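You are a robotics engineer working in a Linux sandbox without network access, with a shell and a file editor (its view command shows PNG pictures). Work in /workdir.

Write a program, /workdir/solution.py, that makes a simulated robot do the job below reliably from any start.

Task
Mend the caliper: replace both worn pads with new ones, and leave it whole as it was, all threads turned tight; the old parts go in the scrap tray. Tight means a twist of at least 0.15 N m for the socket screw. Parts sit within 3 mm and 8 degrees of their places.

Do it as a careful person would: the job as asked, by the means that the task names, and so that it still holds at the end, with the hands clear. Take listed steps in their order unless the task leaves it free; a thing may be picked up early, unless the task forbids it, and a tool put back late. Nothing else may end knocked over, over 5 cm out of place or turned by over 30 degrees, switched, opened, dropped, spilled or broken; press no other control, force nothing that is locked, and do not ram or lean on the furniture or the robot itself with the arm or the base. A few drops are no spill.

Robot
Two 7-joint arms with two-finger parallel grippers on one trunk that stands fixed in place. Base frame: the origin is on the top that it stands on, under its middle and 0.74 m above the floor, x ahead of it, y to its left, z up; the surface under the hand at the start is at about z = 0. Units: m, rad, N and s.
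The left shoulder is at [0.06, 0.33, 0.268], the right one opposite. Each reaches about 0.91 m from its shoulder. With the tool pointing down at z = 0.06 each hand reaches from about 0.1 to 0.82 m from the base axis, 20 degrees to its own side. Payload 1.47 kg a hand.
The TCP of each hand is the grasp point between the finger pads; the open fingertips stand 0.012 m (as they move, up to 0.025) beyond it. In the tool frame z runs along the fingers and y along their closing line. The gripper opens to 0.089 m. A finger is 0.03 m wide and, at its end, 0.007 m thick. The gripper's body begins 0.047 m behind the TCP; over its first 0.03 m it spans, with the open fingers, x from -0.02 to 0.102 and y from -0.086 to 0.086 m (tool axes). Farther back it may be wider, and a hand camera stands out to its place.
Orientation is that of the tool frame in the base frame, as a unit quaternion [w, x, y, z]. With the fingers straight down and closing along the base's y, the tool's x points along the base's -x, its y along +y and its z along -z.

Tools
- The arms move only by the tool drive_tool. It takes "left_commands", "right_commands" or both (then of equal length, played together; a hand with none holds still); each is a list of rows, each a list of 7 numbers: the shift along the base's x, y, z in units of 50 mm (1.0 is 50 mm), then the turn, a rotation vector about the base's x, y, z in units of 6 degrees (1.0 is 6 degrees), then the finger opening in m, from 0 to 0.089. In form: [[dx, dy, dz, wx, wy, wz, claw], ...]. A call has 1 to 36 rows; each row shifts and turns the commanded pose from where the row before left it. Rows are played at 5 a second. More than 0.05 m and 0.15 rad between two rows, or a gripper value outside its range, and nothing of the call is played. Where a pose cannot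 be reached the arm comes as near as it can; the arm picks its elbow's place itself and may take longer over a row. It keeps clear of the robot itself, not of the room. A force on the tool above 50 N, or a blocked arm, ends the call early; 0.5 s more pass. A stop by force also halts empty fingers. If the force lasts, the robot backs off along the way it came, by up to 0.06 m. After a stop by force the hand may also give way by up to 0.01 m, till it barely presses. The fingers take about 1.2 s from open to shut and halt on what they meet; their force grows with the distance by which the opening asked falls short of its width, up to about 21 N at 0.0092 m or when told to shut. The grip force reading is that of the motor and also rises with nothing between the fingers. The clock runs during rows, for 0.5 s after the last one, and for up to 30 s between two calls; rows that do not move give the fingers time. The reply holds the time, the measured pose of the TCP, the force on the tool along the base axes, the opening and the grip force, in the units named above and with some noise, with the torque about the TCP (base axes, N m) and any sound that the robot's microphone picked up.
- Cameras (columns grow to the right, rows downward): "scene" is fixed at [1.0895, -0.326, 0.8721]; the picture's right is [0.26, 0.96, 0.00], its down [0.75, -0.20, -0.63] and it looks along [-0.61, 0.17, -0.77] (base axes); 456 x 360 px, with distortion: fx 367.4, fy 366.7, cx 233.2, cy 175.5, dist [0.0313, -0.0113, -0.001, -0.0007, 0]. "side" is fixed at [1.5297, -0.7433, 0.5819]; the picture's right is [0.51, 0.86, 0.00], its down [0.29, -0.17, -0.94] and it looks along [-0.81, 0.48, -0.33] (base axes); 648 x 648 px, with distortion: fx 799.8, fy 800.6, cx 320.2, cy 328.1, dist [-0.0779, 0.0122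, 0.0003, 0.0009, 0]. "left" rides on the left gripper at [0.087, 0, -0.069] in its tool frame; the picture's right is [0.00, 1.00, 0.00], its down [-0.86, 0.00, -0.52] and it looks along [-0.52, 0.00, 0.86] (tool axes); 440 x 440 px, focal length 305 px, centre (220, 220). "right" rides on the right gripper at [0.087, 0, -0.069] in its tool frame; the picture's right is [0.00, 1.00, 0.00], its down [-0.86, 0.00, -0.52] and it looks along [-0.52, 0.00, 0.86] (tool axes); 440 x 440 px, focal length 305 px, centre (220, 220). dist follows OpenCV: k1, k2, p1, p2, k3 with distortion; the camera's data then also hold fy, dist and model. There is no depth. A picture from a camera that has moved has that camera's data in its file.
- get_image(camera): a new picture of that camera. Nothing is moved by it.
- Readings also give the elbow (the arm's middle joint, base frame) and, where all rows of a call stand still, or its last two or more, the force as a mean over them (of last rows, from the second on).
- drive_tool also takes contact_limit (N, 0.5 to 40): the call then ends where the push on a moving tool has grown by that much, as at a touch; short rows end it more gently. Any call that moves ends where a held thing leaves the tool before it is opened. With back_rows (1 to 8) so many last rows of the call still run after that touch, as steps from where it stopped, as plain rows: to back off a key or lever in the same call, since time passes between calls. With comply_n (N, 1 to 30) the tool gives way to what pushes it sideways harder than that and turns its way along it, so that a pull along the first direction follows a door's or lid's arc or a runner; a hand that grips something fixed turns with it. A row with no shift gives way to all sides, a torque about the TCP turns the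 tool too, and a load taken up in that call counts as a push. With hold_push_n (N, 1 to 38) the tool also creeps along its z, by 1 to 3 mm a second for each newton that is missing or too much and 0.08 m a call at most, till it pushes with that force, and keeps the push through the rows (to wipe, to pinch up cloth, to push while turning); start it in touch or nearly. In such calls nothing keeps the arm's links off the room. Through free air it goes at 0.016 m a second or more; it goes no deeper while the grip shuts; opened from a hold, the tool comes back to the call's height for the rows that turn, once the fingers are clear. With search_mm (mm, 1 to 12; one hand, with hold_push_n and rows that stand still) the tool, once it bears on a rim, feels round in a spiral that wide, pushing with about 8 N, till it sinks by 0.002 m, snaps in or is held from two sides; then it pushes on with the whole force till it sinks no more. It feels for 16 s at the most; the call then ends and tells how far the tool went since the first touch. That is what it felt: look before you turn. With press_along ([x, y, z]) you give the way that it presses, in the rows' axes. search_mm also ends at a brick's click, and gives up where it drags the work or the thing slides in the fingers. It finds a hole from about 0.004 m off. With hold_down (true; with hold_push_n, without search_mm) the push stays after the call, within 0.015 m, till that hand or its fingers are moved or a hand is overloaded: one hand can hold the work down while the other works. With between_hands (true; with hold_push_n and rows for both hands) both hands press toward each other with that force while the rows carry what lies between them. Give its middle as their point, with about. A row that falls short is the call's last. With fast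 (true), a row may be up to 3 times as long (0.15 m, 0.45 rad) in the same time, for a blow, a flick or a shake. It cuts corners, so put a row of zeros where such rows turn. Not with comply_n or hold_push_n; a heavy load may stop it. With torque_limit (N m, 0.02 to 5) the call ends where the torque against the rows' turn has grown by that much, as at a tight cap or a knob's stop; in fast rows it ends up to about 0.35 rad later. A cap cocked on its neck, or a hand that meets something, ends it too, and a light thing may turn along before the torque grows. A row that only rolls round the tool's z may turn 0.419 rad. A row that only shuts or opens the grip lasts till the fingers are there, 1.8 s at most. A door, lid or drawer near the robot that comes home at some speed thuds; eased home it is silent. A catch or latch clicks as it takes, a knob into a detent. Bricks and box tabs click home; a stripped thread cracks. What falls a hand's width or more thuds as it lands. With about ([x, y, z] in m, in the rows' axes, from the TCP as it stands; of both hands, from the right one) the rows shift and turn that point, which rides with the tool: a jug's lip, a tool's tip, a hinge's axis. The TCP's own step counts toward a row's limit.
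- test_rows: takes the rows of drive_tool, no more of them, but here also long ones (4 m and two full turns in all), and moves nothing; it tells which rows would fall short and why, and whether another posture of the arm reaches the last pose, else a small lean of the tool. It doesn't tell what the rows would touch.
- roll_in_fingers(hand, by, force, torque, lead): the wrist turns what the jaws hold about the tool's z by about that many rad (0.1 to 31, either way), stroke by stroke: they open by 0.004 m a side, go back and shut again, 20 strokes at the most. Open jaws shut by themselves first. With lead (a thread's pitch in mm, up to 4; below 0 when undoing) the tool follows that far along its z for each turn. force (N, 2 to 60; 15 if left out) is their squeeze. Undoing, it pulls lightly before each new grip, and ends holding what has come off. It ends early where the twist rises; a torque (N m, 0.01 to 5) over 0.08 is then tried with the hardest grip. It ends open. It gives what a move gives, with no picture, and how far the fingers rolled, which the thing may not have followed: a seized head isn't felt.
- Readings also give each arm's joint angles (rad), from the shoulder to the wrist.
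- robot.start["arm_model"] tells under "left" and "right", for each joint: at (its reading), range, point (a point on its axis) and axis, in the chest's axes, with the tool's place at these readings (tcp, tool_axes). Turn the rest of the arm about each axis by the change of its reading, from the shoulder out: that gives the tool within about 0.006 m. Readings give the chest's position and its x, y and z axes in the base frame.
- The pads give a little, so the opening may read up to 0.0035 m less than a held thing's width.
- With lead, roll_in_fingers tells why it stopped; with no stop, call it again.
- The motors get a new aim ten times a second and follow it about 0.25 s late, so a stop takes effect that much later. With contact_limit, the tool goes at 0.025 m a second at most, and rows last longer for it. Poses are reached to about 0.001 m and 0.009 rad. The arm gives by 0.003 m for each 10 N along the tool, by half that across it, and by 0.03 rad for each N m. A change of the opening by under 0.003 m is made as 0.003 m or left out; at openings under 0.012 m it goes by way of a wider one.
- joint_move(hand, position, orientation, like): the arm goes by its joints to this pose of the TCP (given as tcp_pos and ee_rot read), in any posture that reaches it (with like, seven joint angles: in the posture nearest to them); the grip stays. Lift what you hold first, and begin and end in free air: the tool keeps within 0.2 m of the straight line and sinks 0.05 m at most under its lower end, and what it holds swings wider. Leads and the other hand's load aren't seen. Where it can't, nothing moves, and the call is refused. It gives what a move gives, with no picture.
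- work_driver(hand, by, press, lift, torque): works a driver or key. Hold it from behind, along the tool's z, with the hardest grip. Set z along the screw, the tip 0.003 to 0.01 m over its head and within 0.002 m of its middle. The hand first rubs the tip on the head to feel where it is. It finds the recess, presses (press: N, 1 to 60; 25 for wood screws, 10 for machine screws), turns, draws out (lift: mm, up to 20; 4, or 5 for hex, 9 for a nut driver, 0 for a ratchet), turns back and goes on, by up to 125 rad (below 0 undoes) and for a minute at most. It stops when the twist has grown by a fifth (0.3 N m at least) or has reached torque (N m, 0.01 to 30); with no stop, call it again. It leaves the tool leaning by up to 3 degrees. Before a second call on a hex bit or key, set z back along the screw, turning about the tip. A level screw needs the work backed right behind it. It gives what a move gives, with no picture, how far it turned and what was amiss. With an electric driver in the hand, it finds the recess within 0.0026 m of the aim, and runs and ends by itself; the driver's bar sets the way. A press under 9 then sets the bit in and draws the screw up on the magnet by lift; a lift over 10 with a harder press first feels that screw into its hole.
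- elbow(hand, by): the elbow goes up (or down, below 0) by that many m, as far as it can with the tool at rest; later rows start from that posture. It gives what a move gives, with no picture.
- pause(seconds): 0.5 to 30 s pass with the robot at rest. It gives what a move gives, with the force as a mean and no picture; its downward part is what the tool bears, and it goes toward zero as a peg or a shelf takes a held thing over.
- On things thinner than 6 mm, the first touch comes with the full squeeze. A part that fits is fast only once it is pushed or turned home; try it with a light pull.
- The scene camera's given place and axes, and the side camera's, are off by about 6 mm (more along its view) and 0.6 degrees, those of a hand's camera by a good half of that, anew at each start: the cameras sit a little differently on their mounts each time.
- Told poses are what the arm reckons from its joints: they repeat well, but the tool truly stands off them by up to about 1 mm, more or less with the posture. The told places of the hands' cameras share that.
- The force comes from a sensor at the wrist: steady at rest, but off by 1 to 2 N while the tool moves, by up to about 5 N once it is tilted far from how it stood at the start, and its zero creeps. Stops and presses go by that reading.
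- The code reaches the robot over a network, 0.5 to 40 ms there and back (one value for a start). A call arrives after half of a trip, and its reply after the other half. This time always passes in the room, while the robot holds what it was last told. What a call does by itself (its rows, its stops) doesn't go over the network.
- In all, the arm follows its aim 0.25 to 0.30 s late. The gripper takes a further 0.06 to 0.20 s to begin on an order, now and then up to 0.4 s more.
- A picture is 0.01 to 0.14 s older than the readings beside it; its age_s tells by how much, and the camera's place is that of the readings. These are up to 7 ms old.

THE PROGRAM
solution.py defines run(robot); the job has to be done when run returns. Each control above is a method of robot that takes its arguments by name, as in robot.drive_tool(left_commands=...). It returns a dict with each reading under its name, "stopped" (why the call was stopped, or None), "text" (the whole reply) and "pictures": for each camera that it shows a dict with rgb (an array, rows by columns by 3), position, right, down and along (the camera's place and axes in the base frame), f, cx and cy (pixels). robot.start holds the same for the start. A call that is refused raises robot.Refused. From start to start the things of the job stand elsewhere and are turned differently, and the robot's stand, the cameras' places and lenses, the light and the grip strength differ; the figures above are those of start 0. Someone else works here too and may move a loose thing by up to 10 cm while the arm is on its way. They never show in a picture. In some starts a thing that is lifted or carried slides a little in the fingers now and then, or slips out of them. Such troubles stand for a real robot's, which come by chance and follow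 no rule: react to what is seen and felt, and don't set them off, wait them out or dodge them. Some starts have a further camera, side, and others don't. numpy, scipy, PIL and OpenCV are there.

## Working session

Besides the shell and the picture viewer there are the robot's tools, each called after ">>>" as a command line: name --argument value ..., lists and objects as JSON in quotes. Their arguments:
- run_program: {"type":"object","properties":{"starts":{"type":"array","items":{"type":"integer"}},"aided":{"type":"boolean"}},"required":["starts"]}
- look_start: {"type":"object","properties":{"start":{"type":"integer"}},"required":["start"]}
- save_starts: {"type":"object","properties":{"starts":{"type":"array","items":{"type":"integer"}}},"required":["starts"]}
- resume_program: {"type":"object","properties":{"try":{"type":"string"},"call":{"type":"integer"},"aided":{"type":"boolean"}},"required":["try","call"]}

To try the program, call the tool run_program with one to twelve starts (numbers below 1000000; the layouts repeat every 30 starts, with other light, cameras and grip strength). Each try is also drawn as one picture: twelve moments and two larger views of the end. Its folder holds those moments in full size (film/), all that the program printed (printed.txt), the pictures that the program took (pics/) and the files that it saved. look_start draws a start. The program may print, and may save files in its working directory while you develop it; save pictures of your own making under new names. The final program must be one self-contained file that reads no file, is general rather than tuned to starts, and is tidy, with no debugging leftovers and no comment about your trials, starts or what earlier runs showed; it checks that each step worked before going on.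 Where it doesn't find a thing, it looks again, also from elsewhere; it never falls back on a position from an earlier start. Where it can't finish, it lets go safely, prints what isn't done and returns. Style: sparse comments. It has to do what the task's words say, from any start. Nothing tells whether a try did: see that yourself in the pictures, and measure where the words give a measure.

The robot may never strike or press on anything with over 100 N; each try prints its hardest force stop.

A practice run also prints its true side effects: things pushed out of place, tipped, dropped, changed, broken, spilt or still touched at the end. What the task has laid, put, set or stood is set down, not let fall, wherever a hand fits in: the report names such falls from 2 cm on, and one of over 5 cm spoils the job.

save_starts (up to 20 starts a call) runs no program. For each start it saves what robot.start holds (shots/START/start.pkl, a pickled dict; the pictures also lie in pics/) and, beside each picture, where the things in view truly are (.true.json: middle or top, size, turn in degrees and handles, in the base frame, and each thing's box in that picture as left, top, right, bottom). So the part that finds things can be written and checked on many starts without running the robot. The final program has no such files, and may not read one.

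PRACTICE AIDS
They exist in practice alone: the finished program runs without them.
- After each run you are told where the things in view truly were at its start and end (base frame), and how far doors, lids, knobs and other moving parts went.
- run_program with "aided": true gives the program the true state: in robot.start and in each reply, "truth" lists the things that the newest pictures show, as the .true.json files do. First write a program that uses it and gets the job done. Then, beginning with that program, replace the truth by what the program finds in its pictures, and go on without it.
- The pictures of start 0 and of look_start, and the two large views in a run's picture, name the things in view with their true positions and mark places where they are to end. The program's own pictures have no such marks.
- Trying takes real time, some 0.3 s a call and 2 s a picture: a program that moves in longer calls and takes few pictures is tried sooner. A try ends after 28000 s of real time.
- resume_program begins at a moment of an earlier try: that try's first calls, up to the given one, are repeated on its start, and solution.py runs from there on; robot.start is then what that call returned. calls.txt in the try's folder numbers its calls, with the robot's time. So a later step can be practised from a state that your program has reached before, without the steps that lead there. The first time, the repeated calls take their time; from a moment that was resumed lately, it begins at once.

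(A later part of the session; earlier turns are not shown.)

```bash
cd /workdir && cat src/60_handling.py
```

```text
# ---------------------------------------------------------------- picking and placing

Grip = namedtuple('Grip', 'tool point width claw cost')
HOVER, NEAR = 0.09, 0.032
IN_PLACE = spread_of(1.5, 1.5, 0.4, 0.1, 0.1, 0.7)
FUMBLES = np.array([(0, 0, 0), (0, 0, 0), (1, 0, 0), (-1, 0, 0), (0, 1, 0), (0, -1, 0),
                    (1, 1, 0), (-1, -1, 0), (1, -1, 0), (-1, 1, 0)]) * 1.2 * MM


def grips(height, closing, width, depth, leans, cost=0.0):
    """Grips round a point on a part's z, closing along its 'x' or 'y', leaning about the closing line."""
    found = []
    for flip, lean in itertools.product((0, np.pi), sorted({s * rad(a) for a in leans for s in (-1, 1)})):
        tip = (depth - 4 * abs(np.sin(lean))) * MM
        tool = (flat(0, 0, flip + (closing == 'x') * np.pi / 2, height * MM) @ DOWN @ spin(Y * lean)
                @ pose((0.0108 * np.sin(lean), 0, tip - tip_at(width * MM))))
        found.append(Grip(tool, Z * height * MM, width * MM, (width + 9) * MM, cost + abs(lean) + 2 * lean ** 2))
    return found


PAD_GRIPS = grips(61, 'x', 30, 6.5, (0, 10, 20, 30, 45)) + grips(62, 'y', 5, 6.5, (0, 8, 15, 23, 32, 42), 0.6)
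GRIPS = {
    BAR: grips(13, 'x', 24, 8, (0, 10, 20)),
    SPRING: grips(11, 'x', 35, 7, (0, 10, 20, 45)) + grips(12, 'y', 10.5, 6.5, (0, 10), 0.6),
    WORN_PAD: PAD_GRIPS,
    NEW_PAD: PAD_GRIPS,
    # leaning one way, the handle hides the shaft from the camera
    KEY: [grip._replace(cost=grip.cost + (grip.tool[2, 0] > 0.1)) for grip in grips(85, 'y', 18, 21, (0, 10, 20))],
    SCREW: grips(4, 'x', 13, 3, (0, 10, 20)) + grips(4, 'y', 13, 3, (0, 10, 20)),
}


def alike(grip, other):
    return grip.width == other.width and norm(gap_between(grip.tool, other.tool)[3:]) < 0.1


def over(T, height):
    """The tool pose T drawn back upward, square to its closing line."""
    way = Z - T[:3, 1] * T[2, 1]
    return pose(way / norm(way) * height) @ T


def toppled(T, height):
    """The pose in which a pad that leans on its lower edge comes to lie."""
    hinge = np.cross(Z, T[:3, 2])
    return pose(np.r_[T[:2, 3], height], turn(hinge / (norm(hinge) + 1e-9) * np.arcsin(T[2, 2])) @ T[:3, :3])


def grip_balls(grip):
    return np.vstack([hand_balls(grip.claw), hand_balls(grip.width + MM)])


def from_above(tools, grip):
    """For which of the tool poses the hand points downward and is clear of the bench."""
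    balls, ups = grip_balls(grip), np.asarray(tools)[..., 2, :]
    return (ups[..., 2] < -0.4) & ((ups[..., :3] @ balls[:, :3].T - balls[:, 3]).min(-1) > -ups[..., 3])


class Handler(Bench):
    """Takes parts and sets them down, looking before each touch."""

    def locate(self, thing, view):
        """Finds a thing again in a fresh picture, and looks further if it has been moved. True if it had been."""
        before = thing.pose
        if thing.name == 'caliper':
            T, share = sight(thing.shape, before, view, IN_PLACE, self.boxes(thing))
            trace('locate caliper', share, gap_between(before, T))
            if share > 0.4:
                self.shift(thing, T)
            return False
        carried = [t for t in self.things.values() if t.base is thing and t.shape is not WORN_PAD]
        shape, others = thing.shape, self.boxes(thing, *carried)
        for part in carried:
            shape = shape.joined(part.shape, inv(before) @ part.pose)
        T, share = sight(shape, before, view, STANDING, others)
        trace('locate', thing.name, share, gap_between(before, T))
        views = [view]
        while share < 0.55:
            turns = np.arange(-40, 41, 8) if len(views) < 4 else np.arange(0, 360, 8)
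            _, T = search(shape, yawed(before, turns), views[-2:], 0.125, others)
            T, share = refine(shape, T, views[-1:], STANDING, others)
            trace('searched', thing.name, share, gap_between(before, T))
            if share < 0.55:
                self.rise(0.2)
                view = self.look(before[:3, 3], 0.33, views) if len(views) < 4 else None
                if view is None and thing.shape in GRIPS:
                    self.lose(thing, 'is not where it was')
                if view is None:
                    raise Trouble(f'the {thing.name} is not to be found')
                views.append(view)
                shape = thing.shape if len(views) > 2 else shape
        for twin in self.things.values():
            if twin is not thing and twin.shape is thing.shape and norm((twin.pose - T)[:3, 3]) < 0.01:
                twin.pose = before
        self.shift(thing, T)
        moved = gap_between(before, T)
        return norm(moved[:3]) > 0.025 or norm(moved[3:]) > 0.2

    def reaches(self, T, grip):
        """How awkward it is to come down to the tool pose T with this grip; None if that can't be done."""
        low = self.arm.posture(T) if from_above(T, grip) else None
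        high = None if low is None else self.arm.posture(over(T, HOVER), low)
        if high is None:
            return None
        hands = np.vstack([balls_at(over(T, h), grip_balls(grip)) for h in (0, 0.008, 0.02, 0.045, HOVER)])
        links = np.vstack([self.arm.link_balls(joints)[1] for joints in (low, high)])
        if self.gap(hands, links) < 0:
            return None
        both, hand, obstacles = np.array([low, high]), grip_balls(grip), self.obstacles()
        strains = [0.95 - both[:, 3].min(), 2 * (both[:, 3].max() - 2.75), np.abs(both[:, 4]).max() - 1,
                   -0.6 - both[:, 5].min(), -1.5 * (T[2, 0] + 0.2),
                   200 * (0.008 - clearance(balls_at(T, hand[hand[:, 2] < -0.03]), obstacles))]
        if T[2, 2] > -0.8:
            strains.append(25 * (0.04 - clearance(links, obstacles)))
        return 0.05 * low[6] ** 2 + np.maximum(strains, 0).sum() + self.dislike(T)

    def plan(self, part, places, choice):
        """The best grip that suits the part where it is and at one of the places (cost, pose), with that place."""
        start, best, patience = part.pose, (np.inf, None, None), 200
        poses, pairs = np.reshape([T for _, T in places], (-1, 4, 4)), []
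        for grip in choice:
            effort = 0 if part is self.held else self.reaches(start @ grip.tool, grip)
            if effort is not None:
                pairs += [(grip.cost + effort + cost + 0.5 * max(T[2] @ grip.tool[:, 2] - grip.tool[2, 2], 0), grip, T)
                          for cost, T in itertools.compress(places, from_above(poses @ grip.tool, grip))]
        for cost, grip, T in sorted(pairs, key=lambda pair: pair[0]):
            patience -= best[1] is not None
            if cost >= best[0] or not patience:
                break
            part.pose = T
            effort = self.reaches(T @ grip.tool, grip)
            if effort is not None and cost + effort < best[0]:
                best = cost + effort, grip, T
        part.pose = start
        return best[1:]

    def inspect(self, part, view):
        """Finds a part in a fresh picture. True if it is not where it was thought to be."""
        if part.base is None:
            return self.locate(part, view)
        if self.locate(part.root(), view):
            return True
        T, share = sight(part.shape, part.pose, view, spread_of(1.2, 1.2, 0.5, 1, 0.5, 1), self.boxes(part))
        trace('inspect', part.name, share, gap_between(part.pose, T))
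        if share < 0.3:
            self.lose(part, 'is not in its place')
        if share > 0.45:
            part.pose = T
        return False

    def take(self, part, places, choice=None):
        """Picks a part up with a grip that suits one of the places, and gives that place."""
        arm, choice, tugs = self.arm, GRIPS[part.shape] if choice is None else choice, 0
        for attempt in range(6):
            grip, place = self.plan(part, places(), choice)
            if grip is None:
                break
            trace('take', part.name, grip.width, np.round(grip.tool[:3, 2], 2), place[:3, 3])
            self.travel(over(part.pose @ grip.tool, HOVER), grip.claw)
            for height in (HOVER,) if part.root().name == 'caliper' else (HOVER, NEAR):
                T = part.pose @ grip.tool
                if height < HOVER:
                    self.approach(over(T, height), over(T, HOVER), grip.claw)
                if self.inspect(part, arm.view()):
                    break
            else:
                if not self.pinch(part.pose @ grip.tool, grip):
                    choice = [g._replace(cost=g.cost + 0.6 * 3 ** attempt * alike(g, grip)) for g in choice]
                elif self.lift(part, grip):
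                    return place
                elif (tugs := tugs + 1) == 3:
                    raise Stuck(f'the {part.name} does not come free')
            self.rise(T[2, 3] + HOVER)
        self.decoys.append(at(part.pose, part.shape.middle))
        self.lose(part, 'could not be gripped')

    def pinch(self, T, grip):
        """Comes down to the tool pose T and shuts the fingers. True if they then stand at the grip's width."""
        arm = self.arm
        self.approach(over(T, NEAR), over(T, HOVER), grip.claw)
        arm.settle(over(T, NEAR), Z * 0.02, 0.6 * MM)
        there = arm.move(T, 0.004, contact_limit=7)
        if not there and norm(gap_between(arm.pose, T)[:3]) < 1.8 * MM:
            there = arm.move(over(arm.pose, MM))
        if there and arm.grip(0) and -0.004 < arm.opening - grip.width < 0.002:
            return True
        trace('missed', arm.stopped, arm.opening, gap_between(arm.pose, T), arm.force)
        arm.grip(grip.claw)
        arm.move(over(T, NEAR))
        return False

    def lift(self, part, grip):
        """Draws a gripped part up gently. If something holds it back, lets go of it again and gives False."""
        arm = self.arm
        seen = inv(arm.pose) @ part.pose
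        slide = gap_between(inv(grip.tool), seen)
        self.held, self.hold, self.grasp = part, nudged(inv(grip.tool), slide * [1, 0, 1, 0, 1, 0]), grip
        trace('gripped', arm.opening, slide, arm.force)
        if part.shape is KEY and 0.85 < part.pose[2, 2] < 0.997:
            key = arm.aim @ self.hold
            arm.move(nudged(key, np.r_[Z * MM, np.cross(key[:3, 2], Z)]) @ inv(self.hold), 0.003, contact_limit=8)
        start = arm.aim
        if not arm.move(raised(start, 0.028), 0.004, contact_limit=12):
            trace('lift stopped', arm.stopped, arm.force)
            self.check_hold()
            arm.move(start, 0.004, contact_limit=12)
            self.release(part.base)
            return False
        part.base = None
        arm.move(raised(start, HOVER if part.shape in (WORN_PAD, NEW_PAD) else 0.052), 0.021)
        self.check_move()
        return True

    def gauge(self, view):
        """Looks whether the part has slid in the fingers, and if so how it lies now. True if it has swung far."""
        arm, part, point = self.arm, self.held, self.grasp.point
        T = arm.pose @ self.hold
        across = arm.pose[:3, 1]
        along = np.cross(across, Z) / norm(np.cross(across, Z))
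        axes = pose(at(T, point), np.c_[along, across, np.cross(along, across)])

        def fit(start, spread):
            F, share = refine(part.shape, start, [view], spread, axes=axes)
            if part.shape is KEY and refine(PAST_TIP, F, [view], spread, placed(F, KEY.boxes), radii=[1.5])[1] > 0.55:
                trace('runs on', share)
                share -= 0.2
            return F, share * gripped(part.shape, inv(arm.pose) @ F, arm.opening)

        fitted, share = fit(T, spread_of(0.4, 0.3, 1.5, 0.4, 1, 0.4))
        to_beat = share + 0.08
        slides = np.vstack([grid(along, Z, 0.0075, 0.75 * MM) + (across * y - Z * z) * MM
                            for y in (0, -0.6, 0.6) for z in (3, 18)[:1 + (part.shape is KEY)]])
        for swing, colours in itertools.product(sorted({*range(-7, 8), *range(-80, 81, 4)}, key=abs), (True, False)):
            if share > (0.78 if abs(swing) < 16 else 0.72):
                break
            start = axes @ spin(Y * rad(swing)) @ inv(axes) @ T
            _, slid = scan(part.shape, [start], slides, [view], blur=0.5 * MM, colours=colours)
            slid, better = fit(slid, spread_of(1.5, 0.5, 1.5, 0.7, 2, 0.7))
            # seen from far behind, the key's handle hides the very edges that would tell against a fit
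            vague = part.shape is KEY and slid[:3, 2] @ arm.pose[:3, 0] > 0.5 > T[:3, 2] @ arm.pose[:3, 0]
            if better > to_beat + abs(swing) / 1000 + 0.12 * vague:
                trace('gauge wide', swing, share, better, gap_between(T, slid))
                fitted, share, to_beat = slid, better, better + 0.03
        swung = norm(gap_between(T, fitted)[3:]) > 0.09
        change = gap_between(inv(axes) @ T, inv(axes) @ fitted)
        trace('gauge', part.name, share, change, arm.opening)
        doubt = spread_of(1.5, 1.5, 1.5, 1.5, 1.2, 1.5) * (0.6 if part.shape is KEY else 1)
        if share > 0.4 and (np.abs(change) > doubt).any():
            trace('SLID')
            self.hold = inv(arm.pose) @ fitted
        return share > 0.4 and swung

    def tool_for(self, target):
        """The tool pose that brings the held part to target, if the arm has room there."""
        T = target @ inv(self.hold)
        joints = self.arm.posture(T, roll=2.9)
        if joints is None or self.room([joints], self.arm.opening) < -0.002:
            self.shun(T, f'there is no room to set the {self.held.name} down as it is held')
        return T

    def lower(self, target, entry):
        """Brings the held part down to target by feel, from entry above it. Gives how far short it stopped."""
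        arm = self.arm
        T = self.tool_for(target)
        self.approach(raised(T, entry), raised(T, entry + 0.012))
        arm.settle(raised(T, entry), self.hold[:3, 3], 0.45 * MM)
        if self.held.shape is BAR and target[2, 3] > 0.1:
            # the loose screws tug at the bar as they find their holes, so it passes that height briskly
            arm.move(raised(T, 0.0035))
        marks = [(entry - 0.012, 0.0015), (0.006, 0.004), (-0.004, 0.001)] if entry > 0.025 else [(-0.004, 0.001)]
        steps, last = [], arm.aim
        for height, step in marks:
            steps += arm.leg(last, raised(T, height), step)
            last = raised(T, height)
        arm.play(steps, contact_limit=5)
        self.check_hold()
        short = (arm.pose @ self.hold)[2, 3] - target[2, 3]
        trace('lowered', self.held.name, short, arm.stopped, arm.force, gap_between(target, arm.pose @ self.hold))
        return short

    def release(self, base):
        arm, part = self.arm, self.held
        part.pose, part.base, part.fell, self.held = arm.pose @ self.hold, base, False, None
        if base and base.shape is TRAY:
            part.pose = toppled(part.pose, 0.009)
        arm.grip(self.grasp.claw)
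        arm.play(arm.leg(arm.aim, over(arm.aim, 0.02), 0.01) + arm.leg(over(arm.aim, 0.02), over(arm.aim, HOVER)))
        self.check_move()
        if base and base.shape is CALIPER:
            self.inspect(part, arm.view())

    def put(self, base, place, entry, slack):
        """Sets the held part down at a place in base's frame, or on the bench if there is no base."""
        arm, part = self.arm, self.held
        part.seats[1:] = [(base, place)] if base else part.seats[1:]
        for attempt, offset in enumerate(FUMBLES * (2 if part.shape is KEY else 1)):
            for _ in range(3):
                self.travel(raised(self.tool_for(base.pose @ place if base else place), entry + 0.012))
                view = arm.view()
                swung = self.gauge(view)
                if base and base.shape is TRAY:
                    place, swung = pose(place[:3, 3], (inv(base.pose) @ arm.pose @ self.hold)[:3, :3]), False
                if not swung and not (base and self.locate(base, view)):
                    break
            target = (base.pose @ place if base else place) @ pose(offset)
            short = self.lower(target, entry)
            if short < slack and (not base or part.shape is BAR):
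                self.hold = inv(arm.pose) @ raised(arm.pose @ self.hold, -short)
            if short < slack and (part.shape is not KEY or not base or attempt > 2 or not self.locate(base, arm.view())):
                return self.release(base)
            self.rise((target @ inv(self.hold))[2, 3] + entry + 0.012, 0.01)
        raise Trouble(f'the {part.name} does not go into its place')
```

```bash
cd /workdir && cat src/65_keeping.py
```

```text
# ---------------------------------------------------------------- parts that have gone astray

# pairs of faces to pinch: their middle (mm), the axis across them, their distance (mm) and a cost
PAD_FACES = [((0, 0, 61), 0, 30, 0.2), ((0, 0, 61), 1, 5, 0.5), ((0, 0, 34), 2, 68, 0),
             ((-33, 0, 26), 2, 52, 0.5), ((33, 0, 26), 2, 52, 0.5)]
FACES = {
    NEW_PAD: PAD_FACES + [((0, 9, 40), 0, 84, 0)],
    WORN_PAD: PAD_FACES,
    KEY: [((0, 0, 85), 0, 70, 0), ((0, 0, 85), 1, 18, 0), ((-22, 0, 85), 2, 20, 0.5), ((22, 0, 85), 2, 20, 0.5),
          ((0, 0, 55), 0, 6, 2), ((0, 0, 20), 0, 6, 3), ((0, 0, 20), 1, 6, 3)],
    SPRING: [((0, 0, 11), 0, 35, 0), ((0, -3, 16), 0, 35, 0.5), ((0, 3, 16), 0, 35, 0.5), ((0, 0, 12), 1, 10.5, 0.3),
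             ((0, 0, 0.4), 0, 80, 0.3), ((0, 0, 9), 2, 18, 1), ((-32, 0, 0.4), 1, 13, 2), ((32, 0, 0.4), 1, 13, 2)],
    BAR: [((0, 0, 10), 0, 24, 0), ((0, -25, 10), 0, 24, 0.6), ((0, 25, 10), 0, 24, 0.6), ((0, 0, 0), 0, 24, 0.3),
          ((0, 0, 10), 2, 19.5, 0.3), ((-8, 0, 10), 2, 19.5, 0.6), ((8, 0, 10), 2, 19.5, 0.6)],
    SCREW: [((0, 0, 4), 0, 13, 0), ((0, 0, 4), 1, 13, 0), ((0, 0, -15), 0, 8, 3), ((0, 0, -15), 1, 8, 3),
            ((0, 0, -6), 2, 28, 4)],
}
# the ways to lie; the key can also stand on its tip and one end of its handle
RESTS = {shape: [*map(shape.lying, angles)] for shape, angles in (
    (NEW_PAD, (-15, -90, 90)), (WORN_PAD, (-90, 90)), (KEY, (90, 180)), (SPRING, (0, 90, 180)), (BAR, (0, 90, 180)),
    (SCREW, (83, 180)))}
RESTS[KEY].append(KEY.resting(spin(Y * rad(68))))
# the angles from upright to let go at on the way back to upright, the best first
STOPS = {NEW_PAD: (-90, -50, -18, 90), WORN_PAD: (-90, 90), KEY: (88, -88, 60, -60),
         SPRING: (18, -18, 90, -90, 115, -115), BAR: (35, -35, 125, -125), SCREW: (83, -83, 120, -120)}


def tumbled(shape, middle, rests, step):
    """Poses of a shape with its middle at a point, tipped like each of the rests and facing every way."""
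    return [T @ pose(R=rest[:3, :3]) @ pose(-shape.middle)
            for T in yawed(pose(middle), np.arange(0, 360, step)) for rest in rests]


def leaning(poses, span, step):
    return [nudged(T, np.r_[0, 0, 0, lean]) for lean in grid(X, Y, span, step) for T in poses]


def propped(centre, span, views, others):
    """Yields rough poses of the key, however it lies: its handle where all views show yellow, its shaft on a dark line."""
    ticks = np.arange(-span, span, 0.003)
    cells = centre + np.stack(np.meshgrid(ticks, ticks, np.arange(0.002, 0.24, 0.003)), -1)
    votes = [view.read(view.tint_maps, TINT['yellow'], cells.reshape(-1, 3), np.zeros((1, 3))) for view in views]
    yellow = np.sum([(values > 128) & inside for values, inside in votes], 0).reshape(cells.shape[:3])
    blobs, _ = label(yellow >= max(yellow.max(), 2))
    cube = np.vstack([grid(X, Y, 0.006, 0.003) + Z * z * MM for z in range(-9, 10, 3)])
    for blob in (cells[blobs == k + 1] for k in np.argsort(-np.bincount(blobs.flat)[1:])[:3]):
        if len(blob) > 30:
            axes = np.linalg.eigh(np.cov(blob.T))[1][:, ::-1]
            handle = pose(blob.mean(0), axes * np.linalg.det(axes))
            poses = [handle @ spin(X * roll) @ spin(Y * lean) @ pose(Z * -0.085)
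                     for roll in rad(np.arange(0, 360, 6)) for lean in rad(np.arange(-18, 19, 6))]
            _, T = scan(SHAFT, [T for T in poses if T[2, 3] > -0.012], cube, views, others)
            yield scan(KEY, [T @ spin(Z * twist) for twist in rad(np.arange(0, 180, 8))], cube, views, others)[1]


class Keeper(Handler):
    """Finds parts that were dropped or knocked, and gives each part a safe place."""

    def free_places(self, part, angle=0, wide=False):
        """Clear places, each with a cost, for a part tipped by angle or, with None, as it is.

        They lie among the things or, if wide, also between them and the robot, so surely on the bench."""
        centre, cell = self.things['caliper'].pose[:3, 3] * [1, 1, 0], 0.005

        def cells(points):
            return np.clip((points - centre)[..., :2] / cell + 150, 0, 299).astype(np.int32)

        prints = [cells(at(B, CORNERS * half)) for B, half in self.boxes(part)]
        bench = cv2.convexHull(np.vstack(prints + [cells(arm.shoulder) for arm in self.arms if wide]))
        free = cv2.dilate(cv2.fillConvexPoly(np.zeros((300, 300), np.uint8), bench, 1), np.ones((7, 7)))
        for corners in prints + [cells(at(B, CORNERS * half)) for B, half in TRUNK + ARM_BASES]:
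            cv2.fillConvexPoly(free, cv2.convexHull(corners), 0)
        gaps = cv2.distanceTransform(free, cv2.DIST_L2, 5) * cell
        spots, places = centre + grid(X, Y, 0.4, 0.02), []
        rest = part.shape.resting(part.pose if angle is None else flat(0, 0, yaw_of(part.pose)) @ part.shape.lying(angle))
        for swing in rad(np.arange(-180, 180, 30)):
            T = flat(0, 0, swing) @ rest
            under = cells(spots[:, None] + at(T, part.shape.edges[::4, :3]))
            gap = gaps[under[..., 1], under[..., 0]].min(1)
            costs = norm(spots - centre, axis=1) + 12 * np.maximum(0.05 - gap, 0) + 0.05 * abs(swing)
            places += [(costs[k], pose(spots[k]) @ T) for k in np.argsort(costs)[:25] if gap[k] > 0.015]
        return places

    def tray_places(self, tilts):
        """Ways to rest a pad on its lower edge in the tray, tilted so far that it lies down gently."""
        tray = self.things['tray']
        others = [at(t.pose, t.shape.middle) for t in self.things.values() if t.base is tray]
        places = []
        for quarter, face, tilt, back in itertools.product(range(4), (0, 1), tilts, (-0.068, -0.034, 0)):
            foot = tray.pose @ flat(0, 0, quarter * np.pi / 2, 0.004) @ pose((0, back, 0))
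            middle = at(foot, Y * 0.034)
            stacked = any(norm((middle - other)[:2]) < 0.062 for other in others)
            T = foot @ pose(Z * (0.003 + 0.003 * (1 - face) + 0.01 * stacked)) @ spin(X * -rad(tilt))
            cost = max(56 - tilt, 0) / 40 + 0.5 * stacked + 0.4 * (back == -0.034)
            places.append((cost, T @ flat(0, 0, face * np.pi)))
        return places

    def pad_seats(self, pad, base, seats):
        """Those of the seats in base that hold no other pad."""
        pads = [t for t in self.things.values() if t.shape in (NEW_PAD, WORN_PAD) and t is not pad and t.base is base]
        return [seat for seat in seats if all(norm((base.pose @ seat - t.pose)[:3, 3]) > 0.025 for t in pads)]

    def homes(self, part):
        """Where a part may wait: places (cost, pose) by the thing that takes it there, or None for the bench."""
        caliper, tray, holder, rack = (self.things[name] for name in ('caliper', 'tray', 'holder', 'rack'))
        if part.shape is WORN_PAD:
            return {tray: self.tray_places((90, 75, 56, 40, 20))}
        if part.shape is KEY:
            angles = np.arange(0, 360, 30)
            costs = 1.5 * (angles % 180 > 0) + np.abs(np.sin(rad(angles)))
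            return {holder: list(zip(costs, yawed(holder.pose @ KEY_IN_HOLDER, angles)))}
        if part.shape is SCREW:
            return {caliper: [(0, T) for T in yawed(caliper.pose @ part.seats[0][1], np.arange(0, 360, 30))]}
        if part.shape is NEW_PAD:
            slots = PADS_IN_RACK + [spin(Z * np.pi) @ T for T in PADS_IN_RACK]
            return {base: [(0, base.pose @ T) for T in self.pad_seats(part, base, seats)]
                    for base, seats in ((caliper, NEW_PAD_SEATS), (rack, slots))}
        return {None: self.free_places(part)[::4]}

    def stops(self, part):
        """Places to lay a part down another way round, best where the hand can then lean in from its top end."""
        places = []
        for k, angle in enumerate(STOPS[part.shape] + (None,)):
            for cost, T in self.free_places(part, angle, True)[::7]:
                top, heading = at(T, np.array(FACES[part.shape][0][0]) * MM), np.arctan2(T[1, 2], T[0, 2])
                tool = flat(*top[:2], heading, 0.03) @ DOWN @ spin(Y * rad(58)) @ pose(Z * -0.02)
                if part is self.held or norm(gap_between(part.pose, T) / spread_of(100, 100, 50, 55, 55, 55)) > 1:
                    cramped = self.reaches(tool, GRIPS[part.shape][0]) is None
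                    places.append((cost + 6 + 3 * k + 2 * cramped, T))
        return places + [(cost + 2, raised(T, 0.012)) for cost, T in places]

    def set_down(self, base, places):
        """Sets the held part down at the best of the places that its grip allows. True if there was one."""
        entry = 0.054 if base and base.shape is CALIPER else 0.037 if base else 0.02
        to_base = inv(base.pose) if base else np.eye(4)
        for _ in range(4):
            hold, shunned = self.hold, len(self.shunned)
            place = self.plan(self.held, places, [self.grasp._replace(tool=inv(hold))])[1]
            if place is None:
                break
            try:
                self.put(base, to_base @ place, entry, 0.008 if base else 0.014)
                return True
            except Trouble as trouble:
                trace('set_down', trouble)
                if not self.held:
                    raise
                self.rise(0.2, 0.01)
            if self.hold is hold and len(self.shunned) == shunned:
                break
        return False

    def bring_home(self, part):
        """Sets the held part down where it may wait. If the grip does not allow that, it goes on the bench anyhow."""
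        if not any(self.set_down(*home) for home in self.homes(part).items()):
            if not self.set_down(None, self.stops(part)):
                raise Trouble(f'there is no room to set the {part.name} down')
            part.lost = True

    def pinches(self, part):
        """Grips for a part however it lies: on each pair of its faces, as deep as the fingers get there."""
        found, obstacles = [], self.obstacles()
        for point, axis, width, cost in FACES[part.shape]:
            point, width = np.array(point) * MM, width * MM
            claw = min(width + 0.009, OPEN)
            for way, lean, aside in itertools.product((1, -1), rad((0, -15, 15, -30, 30, -42, 42, -54, 54, -64, 64)),
                                                      (0, -7, 7, -11, 11, -13.5, 13.5)):
                y = way * part.pose[:3, axis]
                if abs(y[2]) > 0.75:
                    break
                x = np.cross(y, -Z) / norm(np.cross(y, -Z))
                tips = pose(at(part.pose, point), np.c_[x, y, np.cross(x, y)]) @ spin(Y * lean) @ pose(X * aside * MM)
                depths = (depth for depth in (8, 5, 3, 1.5, 0) if clearance(
                    balls_at(tips @ pose(Z * (depth * MM - tip_at(claw))), hand_balls(claw)), obstacles) > 0.4 * MM)
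                for depth in itertools.islice(depths, 2):
                    tool = inv(part.pose) @ tips @ pose(Z * (depth * MM - tip_at(width)))
                    effort = cost + 0.15 * (8 - depth) + 0.003 * aside ** 2 + 0.3 * abs(lean)
                    found.append(Grip(tool, point, width, claw, effort))
        return found

    def ground(self, points):
        """How high the known things reach over each point."""
        boxes = self.boxes(self.things['leaflet'])
        local, halves = in_boxes(boxes, points)
        tops = np.array([B[2, 3] + np.abs(B[2, :3]) @ half for B, half in boxes])
        return ((np.abs(local[:, :2]) < halves[:, :2]).all(1) * tops[:, None]).max(0)

    def spot(self, part, centre, span, views):
        """The best fit of a part in one of its seats or lying near centre: its merit, edge share, pose and base."""
        shape, others = part.shape, self.boxes()
        props = others + placed(self.things['bar'].pose, LOOSE_HEADS) * (shape is not BAR)
        twins = [t for t in self.things.values() if t.shape is shape and not t.lost]
        doubles = [b for t in twins for b in placed(t.pose, shape.boxes)]
        doubles += placed(self.things['caliper'].pose, [box(*b) for b in BOLTS if shape is SCREW])
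        single = [view.without(grown(doubles, MM)) for view in views]
        bare = [view.without(grown(others, 2 * MM)) for view in views]
        starts, fits = [], [(0, 0, part.pose, None)]

        def note(T, share, level, base=None):
            for twin in twins:
                apart = np.abs(at(inv(twin.pose) @ T, shape.middle) - shape.middle)
                if (apart < 0.6 * np.ptp(shape.edges[:, :3], axis=0)).all():
                    twin.pose = T if share > 0.7 else twin.pose
                    return
            points = np.c_[at(T, shape.edges[:, :3]), np.zeros(len(shape.edges))]
            if base or clearance(points, others + [BENCH]) > -0.003 and (level or clearance(points, props) < 0.006):
                score = scan(shape, [T], np.zeros((1, 3)), views if share > 0.7 and not base else single, others, MM)[0]
                share -= 0.15 * any(norm(at(T, shape.middle) - decoy) < 0.012 for decoy in self.decoys if not base)
                doubt = -0.05 if base else 0 if level else 0.1 if share > 0.78 else 0.2
                fits.append((score + share - doubt, share, T, base))

        for base, seat in part.seats:
            poses = [base.pose @ seat]
            if norm((poses[0][:3, 3] - centre)[:2]) < span + 0.05:
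                if shape is KEY:
                    poses = leaning(yawed(poses[0], np.arange(-90, 90, 4)), 0.04, 0.04)
                _, T = scan(shape, poses, grid(X, Y, MM, MM), views, others)
                note(*refine(shape, T, views, spread_of(1.5, 1.5, 0.7, 2, 0.7, 1.5), others), True, base)
        for rest, on_bench in itertools.product(RESTS[shape], (True, False)):
            step = 0.006 if on_bench else 0.003
            shifts = grid(X, Y, span, step)
            shifts[:, 2] = self.ground(centre + shifts)
            shifts = shifts[(shifts[:, 2] == 0) == on_bench]
            if len(shifts):
                poses = [T @ rest for T in yawed(pose(centre), np.arange(0, 360, 2 * step / MM))]
                found = matches(shape, poses, shifts, bare if on_bench else single, blur=step * 0.6)
                found = list(itertools.islice(found, 8 if shape in (SCREW, SPRING) else 2))
                starts.append(found[0])
                for _, start in found:
                    _, T = search(shape, [start], single, 0.006, others)
                    note(*refine(shape, T, views, STANDING, others), on_bench or shape is SPRING)
        if max(fit[0] for fit in fits) < 1.25:
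            middle = at(max(starts, key=lambda start: start[0])[1], shape.middle)
            poses = tumbled(shape, middle, [*map(shape.lying, range(0, 360, 24))], 15)
            cube = np.vstack([grid(X, Y, 0.024, 0.006) + Z * z * MM for z in (-18, -9, 0, 9)])
            starts += [scan(shape, poses, cube, some, blur=4 * MM) for some in [single, views][:1 + bool(twins)]]
            for top, rest in itertools.product([at(t.pose, shape.middle) + Z * 0.01 for t in twins], RESTS[shape]):
                if norm((top - centre)[:2]) < span:
                    poses = tumbled(shape, top, [rest], 6)
                    starts.append(scan(shape, poses, grid(X, Y, 0.051, 0.003), views, blur=1.5 * MM))
        if norm((part.pose[:3, 3] - centre)[:2]) < 0.1:
            leans = leaning(yawed(part.pose, np.arange(0, 180, 15) if shape is KEY else (0, -15, 15)), 0.4, 0.2)
            falls = np.outer(np.arange(-0.03, part.pose[2, 3] + 0.003, 0.003), -Z)
            starts += [scan(shape, poses, falls, single, others, 4 * MM) for poses in ([part.pose], leans)]
        for _, start in starts:
            note(*climb(shape, start, views, others), False)
        for start in propped(centre, span + 0.045, views, others) if shape is KEY and views else ():
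            note(*climb(shape, start, views, others), False)
        trace('spot', part.name, [(round(float(f[0]), 2), round(float(f[1]), 2)) for f in fits])
        return max(fits, key=lambda fit: fit[0])

    def survey(self, point, distance):
        """Views of a point from three sides. Notes where a falling part has knocked the loose things round it."""
        views = []
        for _ in range(3):
            views += itertools.islice(filter(None, (self.look(point, distance + more, views) for more in (0, 0.05, 0.1))), 1)
        if clearance(np.r_[point, 0][None], placed(self.things['leaflet'].pose, LEAFLET.boxes)) < 0.06:
            self.trim_leaflet(views, 0.004)
        for thing in self.things.values():
            if thing.base or thing.lost or thing.shape in (CALIPER, LEAFLET) or norm(thing.pose[:3, 3] - point) > 0.17:
                continue
            shape, others = thing.shape, self.boxes(thing)
            _, share = refine(shape, thing.pose, views, IN_PLACE, others)
            if share < 0.5:
                _, T = search(shape, yawed(thing.pose, np.arange(-64, 65, 8)), views, 0.1, others)
                T, better = refine(shape, T, views, STANDING, others)
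                trace('survey', thing.name, share, better, gap_between(thing.pose, T))
                if better > max(share + 0.15, 0.5):
                    self.shift(thing, T)
        return views

    def hunt(self, part):
        """Looks for a lost part from several sides, first where it was last and then all round."""
        last, best = at(part.pose, part.shape.middle) * [1, 1, 0], (0.9, 0, None, None)
        self.arm.grip(OPEN)
        for shift in sorted(grid(X, Y, 0.18, 0.18), key=norm):
            merit, _, T, _ = self.spot(part, last + shift, 0.15, self.survey(last + shift + Z * 0.03, 0.32))
            if merit > 0.75:
                middle = at(T, part.shape.middle)
                fit = self.spot(part, middle * [1, 1, 0], 0.084, self.survey(middle, 0.22))
                best = max(best, fit, key=lambda fit: fit[0])
                trace('hunt', part.name, fit[0], fit[1], fit[3] and fit[3].name, at(fit[2], part.shape.middle), np.round(fit[2][:3, :3].T, 2).tolist())
            if best[0] > 1.25 or best[1] > 0.78:
                break
        if best[2] is None:
            raise Trouble(f'the {part.name} is lost')
        part.pose, part.base, part.lost = best[2], best[3], False
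        tray = self.things['tray']
        if part.shape is WORN_PAD and np.abs(at(inv(tray.pose) @ part.pose, part.shape.middle)).max() < 0.07:
            part.base = tray

    def in_order(self, part):
        """Whether a thing is in a seat, or stands where the fingers can take it as usual."""
        if part.base or part.shape not in GRIPS:
            return True
        base, seat = part.seats[0]
        places = [(0, T) for T in yawed(base.pose @ seat, (0, 180))]
        return part.shape in (BAR, SPRING) and upright(part.pose) and self.plan(part, places, GRIPS[part.shape])[0]

    def restore(self, part):
        """Finds a part if it is lost and, grip by grip, stands it up where it may wait."""
        for _ in range(7):
            if part.lost:
                self.hunt(part)
            if part is not self.held:
                if self.in_order(part):
                    return
                self.take(part, lambda: sum(self.homes(part).values(), self.stops(part)), self.pinches(part))
                self.gauge(self.arm.view())
            self.bring_home(part)
        raise Trouble(f'the {part.name} could not be stood up again')

    def recover(self):
        """Sets down what the hand holds and puts all parts in order."""
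        self.rise(np.clip(self.arm.aim[2, 3] + 0.08, 0.2, 0.31), 0.01)
        for part in sorted(self.things.values(), key=lambda part: part is not self.held):
            if part not in self.strays:
                self.restore(part)

    def leave_strays(self):
        """Gives up on worn pads that are out of the caliper but can't be got into the tray. True if there are any."""
        pads = {t for t in self.things.values() if t.shape is WORN_PAD and not t.base} - self.strays - {self.held}
        self.strays |= pads
        return bool(pads)
```

```bash
cd /workdir && cat src/70_screws.py src/80_job.py
```

```text
# ---------------------------------------------------------------- screws

PITCH, THREAD, SOCKET = 1.25 * MM, 7.3 * MM, 4.3 * MM
HEAD_TOP, BAR_TOP = 0.128, 0.1285
TIGHT = 0.35


class Fitter(Keeper):
    """Turns the screws with the key, stroke by stroke, and follows them by the depth of its tip."""

    def head(self, end):
        """The top of a screw's head when it is home."""
        return at(self.things['caliper'].pose, (0, end * 0.058, HEAD_TOP))

    def sweep(self, head, hold):
        """The widest range of the key's yaw, in whole sixths of a turn, that the arm can follow over a head."""
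        step, good = rad(5), []
        for yaw in np.arange(72) * step:
            postures = [self.arm.posture(flat(*head[:2], yaw, head[2] + h) @ inv(hold), roll=2.73) for h in (0, 0.03)]
            good.append(all(p is not None for p in postures) and self.room(postures[:1], 0.018) > 0.008)
        count, first = max((len(list(itertools.takewhile(bool, good[k:] + good[:k]))), k) for k in range(72))
        middle, half = (first + (count - 1) / 2) * step, np.clip((count - 1) // 12, 0, 5) * np.pi / 6
        return middle - half, middle + half

    def take_key(self):
        if self.held:
            return
        key, heads = self.things['key'], [self.head(end) for end in (-1, 1)]
        choice = []
        for grip in sorted(GRIPS[KEY], key=lambda grip: grip.cost):
            if all(grip.cost <= other.cost for other in choice) and self.reaches(key.pose @ grip.tool, grip) is not None:
                span = min(np.ptp(self.sweep(head, inv(grip.tool))) for head in heads)
                choice += [grip._replace(cost=grip.cost + max(4 - span, 0))] * int(span > 1)
        if not choice:
            raise Trouble('the key cannot be worked on the screws')
        self.take(key, lambda: [(0, key.pose)], choice)

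    def return_key(self, square=False):
        """Puts the key into its holder; if square, turned as it stood at first."""
        key, holder = self.things['key'], self.things['holder']
        for _ in range(4):
            if key.base is holder and not (square and abs(key.pose[:3, 0] @ holder.pose[:3, 0]) > 0.35):
                return
            if not self.held:
                self.take(key, lambda: self.homes(key)[holder])
            self.bring_home(key)
            if not key.base:
                break
        raise Trouble('the key is not back in its holder')

    def key_at(self, point, yaw):
        return flat(*point[:2], yaw, point[2]) @ inv(self.hold)

    def tip(self, tool):
        return at(tool, self.hold[:3, 3])

    def key_yaw(self, near):
        return near + wrap(yaw_of(self.arm.aim @ self.hold) - near)

    def arc(self, point, start, end, step=0.41):
        """Steps that turn the key on its tip; they may be long only as far as the hand just rolls."""
        tool = inv(self.hold)
        rolls = norm(tool[:2, 2]) < np.sin(rad(12.5))
        step = min(step, max(0.14, rolls * 1.5 * MM / max(norm(tool[:2, 3]), MM)))
        count = max(int(np.ceil(abs(end - start) / step)), 1)
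        return [(self.key_at(point, yaw), 0) for yaw in np.linspace(start, end, count + 1)[1:]]

    def press(self, steps, **options):
        """Plays steps while the key is pushed down."""
        arm = self.arm
        done = arm.play(steps, hold_push_n=5, press_along=[0, 0, -1], **options)
        arm.aim = raised(arm.aim, arm.pose[2, 3] - arm.aim[2, 3] - done * 1.5 * MM)
        self.check_hold()

    def hop(self, point, height):
        """Lifts the key's tip to height and takes it over to point."""
        arm = self.arm
        way = [arm.aim, raised(arm.aim, max(height - self.tip(arm.aim)[2], 0))]
        way += [self.key_at(np.r_[point[:2], z], self.key_yaw(0)) for z in (height, point[2])]
        arm.play([step for A, B in zip(way, way[1:]) for step in arm.leg(A, B) + [(B, 0)]])
        self.check_move()

    def feel(self, point, gap):
        """Touches down on a point from gap above it. Gives how much higher the tip came to rest."""
        arm = self.arm
        self.hop(point + Z * gap, HEAD_TOP + 0.017)
        arm.settle(arm.aim, self.hold[:3, 3], MM)
        free = arm.force[2]
        for rows in (8, 5, 5):
            self.press([(arm.aim, 0)] * rows)
            trace('felt', self.tip(arm.pose)[2] - point[2], arm.force, free)
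            if arm.force[2] > free + 1.7:
                break
        return self.tip(arm.pose)[2] - point[2]

    def feel_screw(self, end, bearing):
        """Feels the key's length on the bar and then the rim of a screw's head. Gives how far that stands out."""
        arm, caliper = self.arm, self.things['caliper']
        longer = self.feel(at(caliper.pose, (0, end * 0.026, BAR_TOP)), 0.005)
        self.hold = inv(arm.pose) @ raised(arm.pose @ self.hold, -longer)
        return self.feel(self.head(end) - turn(Z * bearing) @ caliper.pose[:3, 1] * end * 0.0047, THREAD + 0.006)

    def show_key(self, end, way):
        """Takes the key to where the caliper is in sight and the tip shows against the bench. False if it can't."""
        arm, caliper = self.arm, self.things['caliper']
        over_bar = at(caliper.pose, (0, end * 0.026, BAR_TOP + 0.03))
        inward = (self.things['leaflet'].pose - caliper.pose)[:3, 3] * [1, 1, 0]
        spots = at(caliper.pose, sorted(grid(X, Y, 0.12, 0.02), key=norm) + Z * (BAR_TOP + 0.022))
        spots += inward / norm(inward) * 0.04
        marks = at(caliper.pose, CALIPER.edges[::8, :3])
        for yaw in np.linspace(*self.sweep(self.head(end), self.hold)[::way], 20):
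            for spot in spots if arm.posture(self.key_at(over_bar, yaw), roll=2.75) is not None else ():
                T = self.key_at(spot, yaw)
                eye, rays = at(T, CAMERA_IN_TOOL[:3, 3]), at(inv(T @ CAMERA_IN_TOOL), marks)
                behind = eye + (spot - eye) * eye[2] / (eye - spot)[2] + grid(X, Y, 0.02, 0.02)
                bare = not hidden(eye, behind, placed(caliper.pose, CALIPER.boxes)).any()
                seen = (np.abs(rays[:, 0]) < 0.7 * rays[:, 2]) & (rays[:, 1] < 0.1 * rays[:, 2] + np.abs(rays[:, 0]))
                route = bare and seen.mean() > 0.5 and self.route(T, arm.opening)
                if route:
                    self.travel(T, route=route)
                    return True
        return False

    def ready_key(self, end, way):
        """Sights the key and the caliper, and gives the key's sweep. Grips the key anew if it has slid far."""
        for _ in range(8):
            self.take_key()
            if self.show_key(end, way):
                view = self.arm.view()
                self.gauge(view)
                self.locate(self.things['caliper'], view)
                slide = gap_between(inv(self.grasp.tool), self.hold)
                first, last = self.sweep(self.head(end), self.hold)
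                if -0.009 < slide[2] < 0.013 and abs(slide[4]) < 0.08 and first < last:
                    return first, last
            self.return_key()
        raise Trouble('the key does not stay put in the fingers')

    def draw_key(self, height):
        """Draws the key up till its tip is at height, working it loose if it binds."""
        arm = self.arm
        for wiggle in (0.05, -0.1, 0.1, -0.1, 0.1, 0):
            free = arm.move(raised(arm.aim, max(height - self.tip(arm.aim)[2], 0)), 0.004, contact_limit=10)
            self.check_hold()
            if free and self.tip(arm.pose)[2] > height - 1.5 * MM:
                return
            trace('BINDS', free, arm.force, arm.moment, self.tip(arm.pose)[2] - height)
            arm.aim = raised(arm.aim, arm.pose[2, 3] - arm.aim[2, 3])
            if not free:
                arm.play(self.arc(self.tip(arm.aim) - Z * MM, self.key_yaw(0), self.key_yaw(0) + wiggle) * 2)
        raise Trouble('the key is stuck in a screw')

    def stroke(self, head, rise, start, end, step, **options):
        """Sets the key into a head that stands at rise and turns it. Gives the rise that its tip then tells."""
        arm = self.arm
        over = head + Z * (rise + 0.0035)
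        self.draw_key(max(over[2], self.tip(arm.pose)[2] + 0.003))
        trace('  drawn', (self.tip(arm.pose) - head) * 1000, arm.force)
        back = self.arc(self.tip(arm.aim), self.key_yaw((start + end) / 2), start)
        arm.play(back + arm.leg(back[-1][0], self.key_at(over, start)))
        self.check_move()
        arm.settle(arm.aim, self.hold[:3, 3], 0.7 * MM)
        trace('  poised', (self.tip(arm.pose) - over) * 1000, arm.force, arm.moment)
        self.press([(arm.aim, 0)] * 3 + self.arc(over, start, end, step), **options)
        trace('stroke', (self.tip(arm.pose) - head) * 1000 + [0, 0, 4.3], arm.force, arm.moment, arm.joints[[2, 6]], arm.stopped)
        return self.tip(arm.pose)[2] - head[2] + SOCKET

    def ease(self, way):
        """Turns the key back against the way it was turned, till it no longer twists the screw."""
        arm = self.arm
        for _ in range(8):
            if -way * arm.moment[2] > 0.08:
                arm.play(self.arc(self.tip(arm.aim), self.key_yaw(0), self.key_yaw(0) - way * 0.04) * 2)
                trace('eased', arm.moment)

    def tighten(self, head, end):
        """Goes on turning a seated screw in small steps. True once the twist is well over what is asked."""
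        arm = self.arm
        yaw, twist = self.key_yaw(end + 2.6), 0
        while twist < TIGHT and yaw > end - 0.1:
            steps = self.arc(np.r_[head[:2], self.tip(arm.aim)[2]], yaw, yaw - 0.1, 0.05)
            self.press(steps + steps[-1:] * 2)
            twist, yaw = arm.moment[2], yaw - 0.1
            trace('tighten', twist, self.tip(arm.pose)[2] - head[2] + SOCKET)
        self.ease(-1)
        return twist >= TIGHT

    def run_out(self, head, rise, first, last):
        """Undoes a screw till it rises no more or catches at the end of its thread. False if the key misses."""
        gain = (last - first) / (2 * np.pi) * PITCH
        left, risen = THREAD - rise + PITCH, 0
        while left > 0 or risen > 0.75 * gain or rise < THREAD - 0.002:
            if min(left - PITCH, THREAD - rise) > gain + MM:
                told = self.stroke(head, rise, first, last, 0.41)
            else:
                told = self.stroke(head, rise, first, last, 0.15, torque_limit=0.15)
                if self.arm.stopped:
                    self.ease(1)
                    return told > THREAD - 0.002
            if not -0.0028 < told - rise < gain + 0.0024 or left < -3 * PITCH:
                return False
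            told = np.clip(told, rise, min(rise + gain + 0.5 * MM, THREAD))
            left, risen, rise = left - gain, told - rise, told
        return True

    def run_in(self, head, rise, first, last):
        """Does a screw up till it is tight, or till the key misses or the screw won't go on. True if tight."""
        gain, idle = (first - last) / (2 * np.pi) * PITCH, 0
        while idle < 2 * PITCH:
            near = rise - idle < gain + 0.6 * MM
            told = self.stroke(head, rise, first, last, 0.14 if near else 0.41, torque_limit=0.15)
            if not -0.002 - gain < told - rise < 0.0027:
                break
            idle, rise = (0, told) if told < rise - 0.3 * MM else (idle + gain, rise)
            if self.arm.stopped and (rise - idle > 0.002 or self.tighten(head, last)):
                return rise - idle <= 0.002
        return False

    def work_screw(self, end, undo):
        """Turns a screw out till it is free of its thread, or in till it is tight."""
        way, run = (1, self.run_out) if undo else (-1, self.run_in)
        done, best, fumbles = False, -np.inf, 0
        while fumbles < len(FUMBLES) - 1:
            first, last = self.ready_key(end, -way if done else way)[::way]
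            rise = self.feel_screw(end, 0.5 * fumbles)
            if not -0.002 < rise < THREAD + 0.003:
                fumbles += 3
                continue
            best, fumbles = (way * rise, 0) if way * rise > best + 0.5 * MM else (best, fumbles + 1)
            if done and (rise > THREAD + (-0.8 if fumbles else 0.3) * MM if undo else rise < 0.9 * MM):
                return self.draw_key(HEAD_TOP + 0.025)
            done = run(self.head(end) + FUMBLES[fumbles] * 1.3, rise, first, last)
            self.draw_key(HEAD_TOP + 0.023)
            if fumbles % 4 == 3 and not done:
                self.return_key()
        self.draw_key(HEAD_TOP + 0.025)
        raise Unturned('a screw could not be turned ' + ('out' if undo else 'tight'))

# ---------------------------------------------------------------- the job

class Job(Fitter):
    def prepare(self):
        self.things, self.near = {}, []
        self.find_caliper()
        self.find_leaflet()
        self.calibrate()
        caliper = self.things['caliper']
        self.add('bar', BAR, BAR_SEAT, caliper)
        _, holder, rack = (self.find(name) for name in ('tray', 'holder', 'rack'))
        rack.shape, holder.shape = RACK, HOLDER
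        self.add('key', KEY, KEY_IN_HOLDER, holder)
        for k in (0, 1):
            self.add(f'new pad {k + 1}', NEW_PAD, PADS_IN_RACK[k], rack)
            self.add(f'worn pad {k + 1}', WORN_PAD, PAD_SEATS[k], caliper)
            self.add(f'spring {k + 1}', SPRING, SPRING_SEATS[k], caliper)

    def set_aside(self, name):
        part = self.things[name]
        if part.base or part.pose[2, 3] > 0.01:
            self.put(None, self.take(part, lambda: self.free_places(part)), 0.02, 0.008)

    def take_off_bar(self):
        try:
            self.set_aside('bar')
        except Stuck:
            for end in (-1, 1):
                self.work_screw(end, True)
            raise

    def scrap(self, name):
        pad, tray = self.things[name], self.things['tray']
        if pad.base is not tray:
            choice = [grip for grip in PAD_GRIPS if grip.width > 0.02]
            place = self.take(pad, lambda: self.tray_places((56, 46, 36, 20)), choice)
            self.put(tray, inv(tray.pose) @ place, 0.045, 0.03)
        elif pad.fell:
            pad.fell = False
            self.take(pad, lambda: self.homes(pad)[tray], self.pinches(pad))
            self.restore(pad)
        view = self.look(tray.pose[:3, 3], 0.33)
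        if view:
            moved, others = self.locate(tray, view), self.boxes(pad)
            _, T = search(WORN_PAD, yawed(pad.pose, (-8, 0, 8)), [view], 0.018, others)
            pad.pose, share = refine(WORN_PAD, T, [view], STANDING, others)
            trace('in tray', share)
            if moved or share < 0.3:
                self.lose(pad, 'may have missed the tray')

    def fit(self, name, seats, entry, slack=3.5 * MM):
        """Puts a part into one of the seats, which are given in the caliper's frame."""
        part, caliper = self.things[name], self.things['caliper']
        for tries_left in range(3, -1, -1):
            if part.base is caliper:
                misses = [gap_between(caliper.pose @ seat, part.pose) for seat in seats]
                trace('fitted', name, min(misses, key=norm))
                if any(norm(miss[:3]) < 2.6 * MM and norm(miss[3:]) < rad(6) for miss in misses):
                    return
            if tries_left:
                place = self.take(part, lambda: [(0, caliper.pose @ seat) for seat in seats])
                seat = min(seats, key=lambda seat: norm(gap_between(caliper.pose @ seat, place)))
                self.put(caliper, seat, entry, slack)
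        raise Trouble(f'the {name} does not sit right')

    def fit_pad(self, k):
        pad = self.things[f'new pad {k + 1}']
        self.fit(pad.name, self.pad_seats(pad, self.things['caliper'], NEW_PAD_SEATS), 0.054)

    def fit_spring(self, k):
        caliper = self.things['caliper']
        pad = min((inv(caliper.pose) @ t.pose for t in self.things.values() if t.shape is NEW_PAD),
                  key=lambda T: norm(T[:3, 3] - SPRING_SEATS[k][:3, 3]))
        x, y, _ = at(pad, Z * 0.06)
        seat = SPRING_SEATS[k].copy()
        seat[:2, 3] = x, (y + seat[1, 3]) / 2
        self.fit(f'spring {k + 1}', [seat, seat @ spin(Z * np.pi)], 0.022)

    def fit_screw(self, k):
        """Looks for a screw in its hole in the bar, and puts it there if it is not."""
        name, caliper = f'screw {k + 1}', self.things['caliper']
        if name not in self.things:
            self.add(name, SCREW, SCREW_SEATS[k], caliper)
        screw = self.things[name]
        view = screw.base and self.look(screw.pose[:3, 3], 0.2)
        if view:
            screw.pose, share = sight(SCREW, screw.pose, view, spread_of(4, 4, 1, 1, 1, 1), self.boxes(screw))
            trace('screw', share, gap_between(caliper.pose @ SCREW_SEATS[k], screw.pose))
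            if share < 0.4:
                screw.pose = self.falls.get('bar', screw.pose)
                self.lose(screw, 'is not in the bar')
        self.fit(name, yawed(SCREW_SEATS[k], np.arange(0, 360, 10)), 0.02)

    def do_up(self, k):
        try:
            self.work_screw(2 * k - 1, False)
        except Unturned:
            self.return_key()
            self.fit_screw(k)
            raise

    def steps(self):
        both = (0, 1)
        return ([(f'undo screw {k + 1}', partial(self.work_screw, 2 * k - 1, True)) for k in both]
                + [('put the key down', self.return_key), ('take off the bar', self.take_off_bar)]
                + [(f'take off spring {k + 1}', partial(self.set_aside, f'spring {k + 1}')) for k in both]
                + [(f'scrap worn pad {k + 1}', partial(self.scrap, f'worn pad {k + 1}')) for k in both]
                + [(f'fit new pad {k + 1}', partial(self.fit_pad, k)) for k in both]
                + [(f'fit spring {k + 1}', partial(self.fit_spring, k)) for k in both]
                + [('fit the bar', partial(self.fit, 'bar', [BAR_SEAT, BAR_SEAT @ spin(Z * np.pi)], 0.02, 0.005))]
                + [(f'tighten screw {k + 1}', partial(self.do_up, k)) for k in both]
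                + [('put the key back', partial(self.return_key, True))])

    def attempt(self, step):
        """Does a step. Where it fails, puts things in order and tries again."""
        troubles, self.shunned, self.decoys = [], [], []
        while True:
            try:
                if troubles and 'key' in self.things:
                    self.recover()
                return step()
            except (Trouble, self.robot.Refused) as trouble:
                troubles.append(str(trouble))
                trace('TROUBLE', trouble)
                if len(troubles) > 11 or troubles.count(troubles[-1]) > 4:
                    raise

    def withdraw(self):
        """Sets down what the hand still holds and takes the hand up, clear of the work."""
        arm = self.arm
        with suppress(Trouble, self.robot.Refused):
            if self.held:
                self.rise(0.2, 0.01)
                self.bring_home(self.held)
        if self.held:
            arm.move(raised(arm.aim, -arm.aim[2, 3]), 0.01, contact_limit=5)
            arm.grip(self.grasp.claw)
        arm.move(raised(arm.aim, max(0.24 - arm.aim[2, 3], 0)), 0.02)


def run(robot):
    job = Job(robot)
    steps = [('find the things', job.prepare)] + job.steps()
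    undone = [name for name, _ in steps]
    for name, step in steps:
        try:
            job.attempt(step)
            undone.remove(name)
        except (Trouble, robot.Refused) as trouble:
            print(f'Could not {name}: {trouble}.')
            if not job.leave_strays():
                break
    print(f'Not done: {", ".join(undone)}.' if undone else 'Both pads are replaced and both screws are tight.')
    job.withdraw()
```

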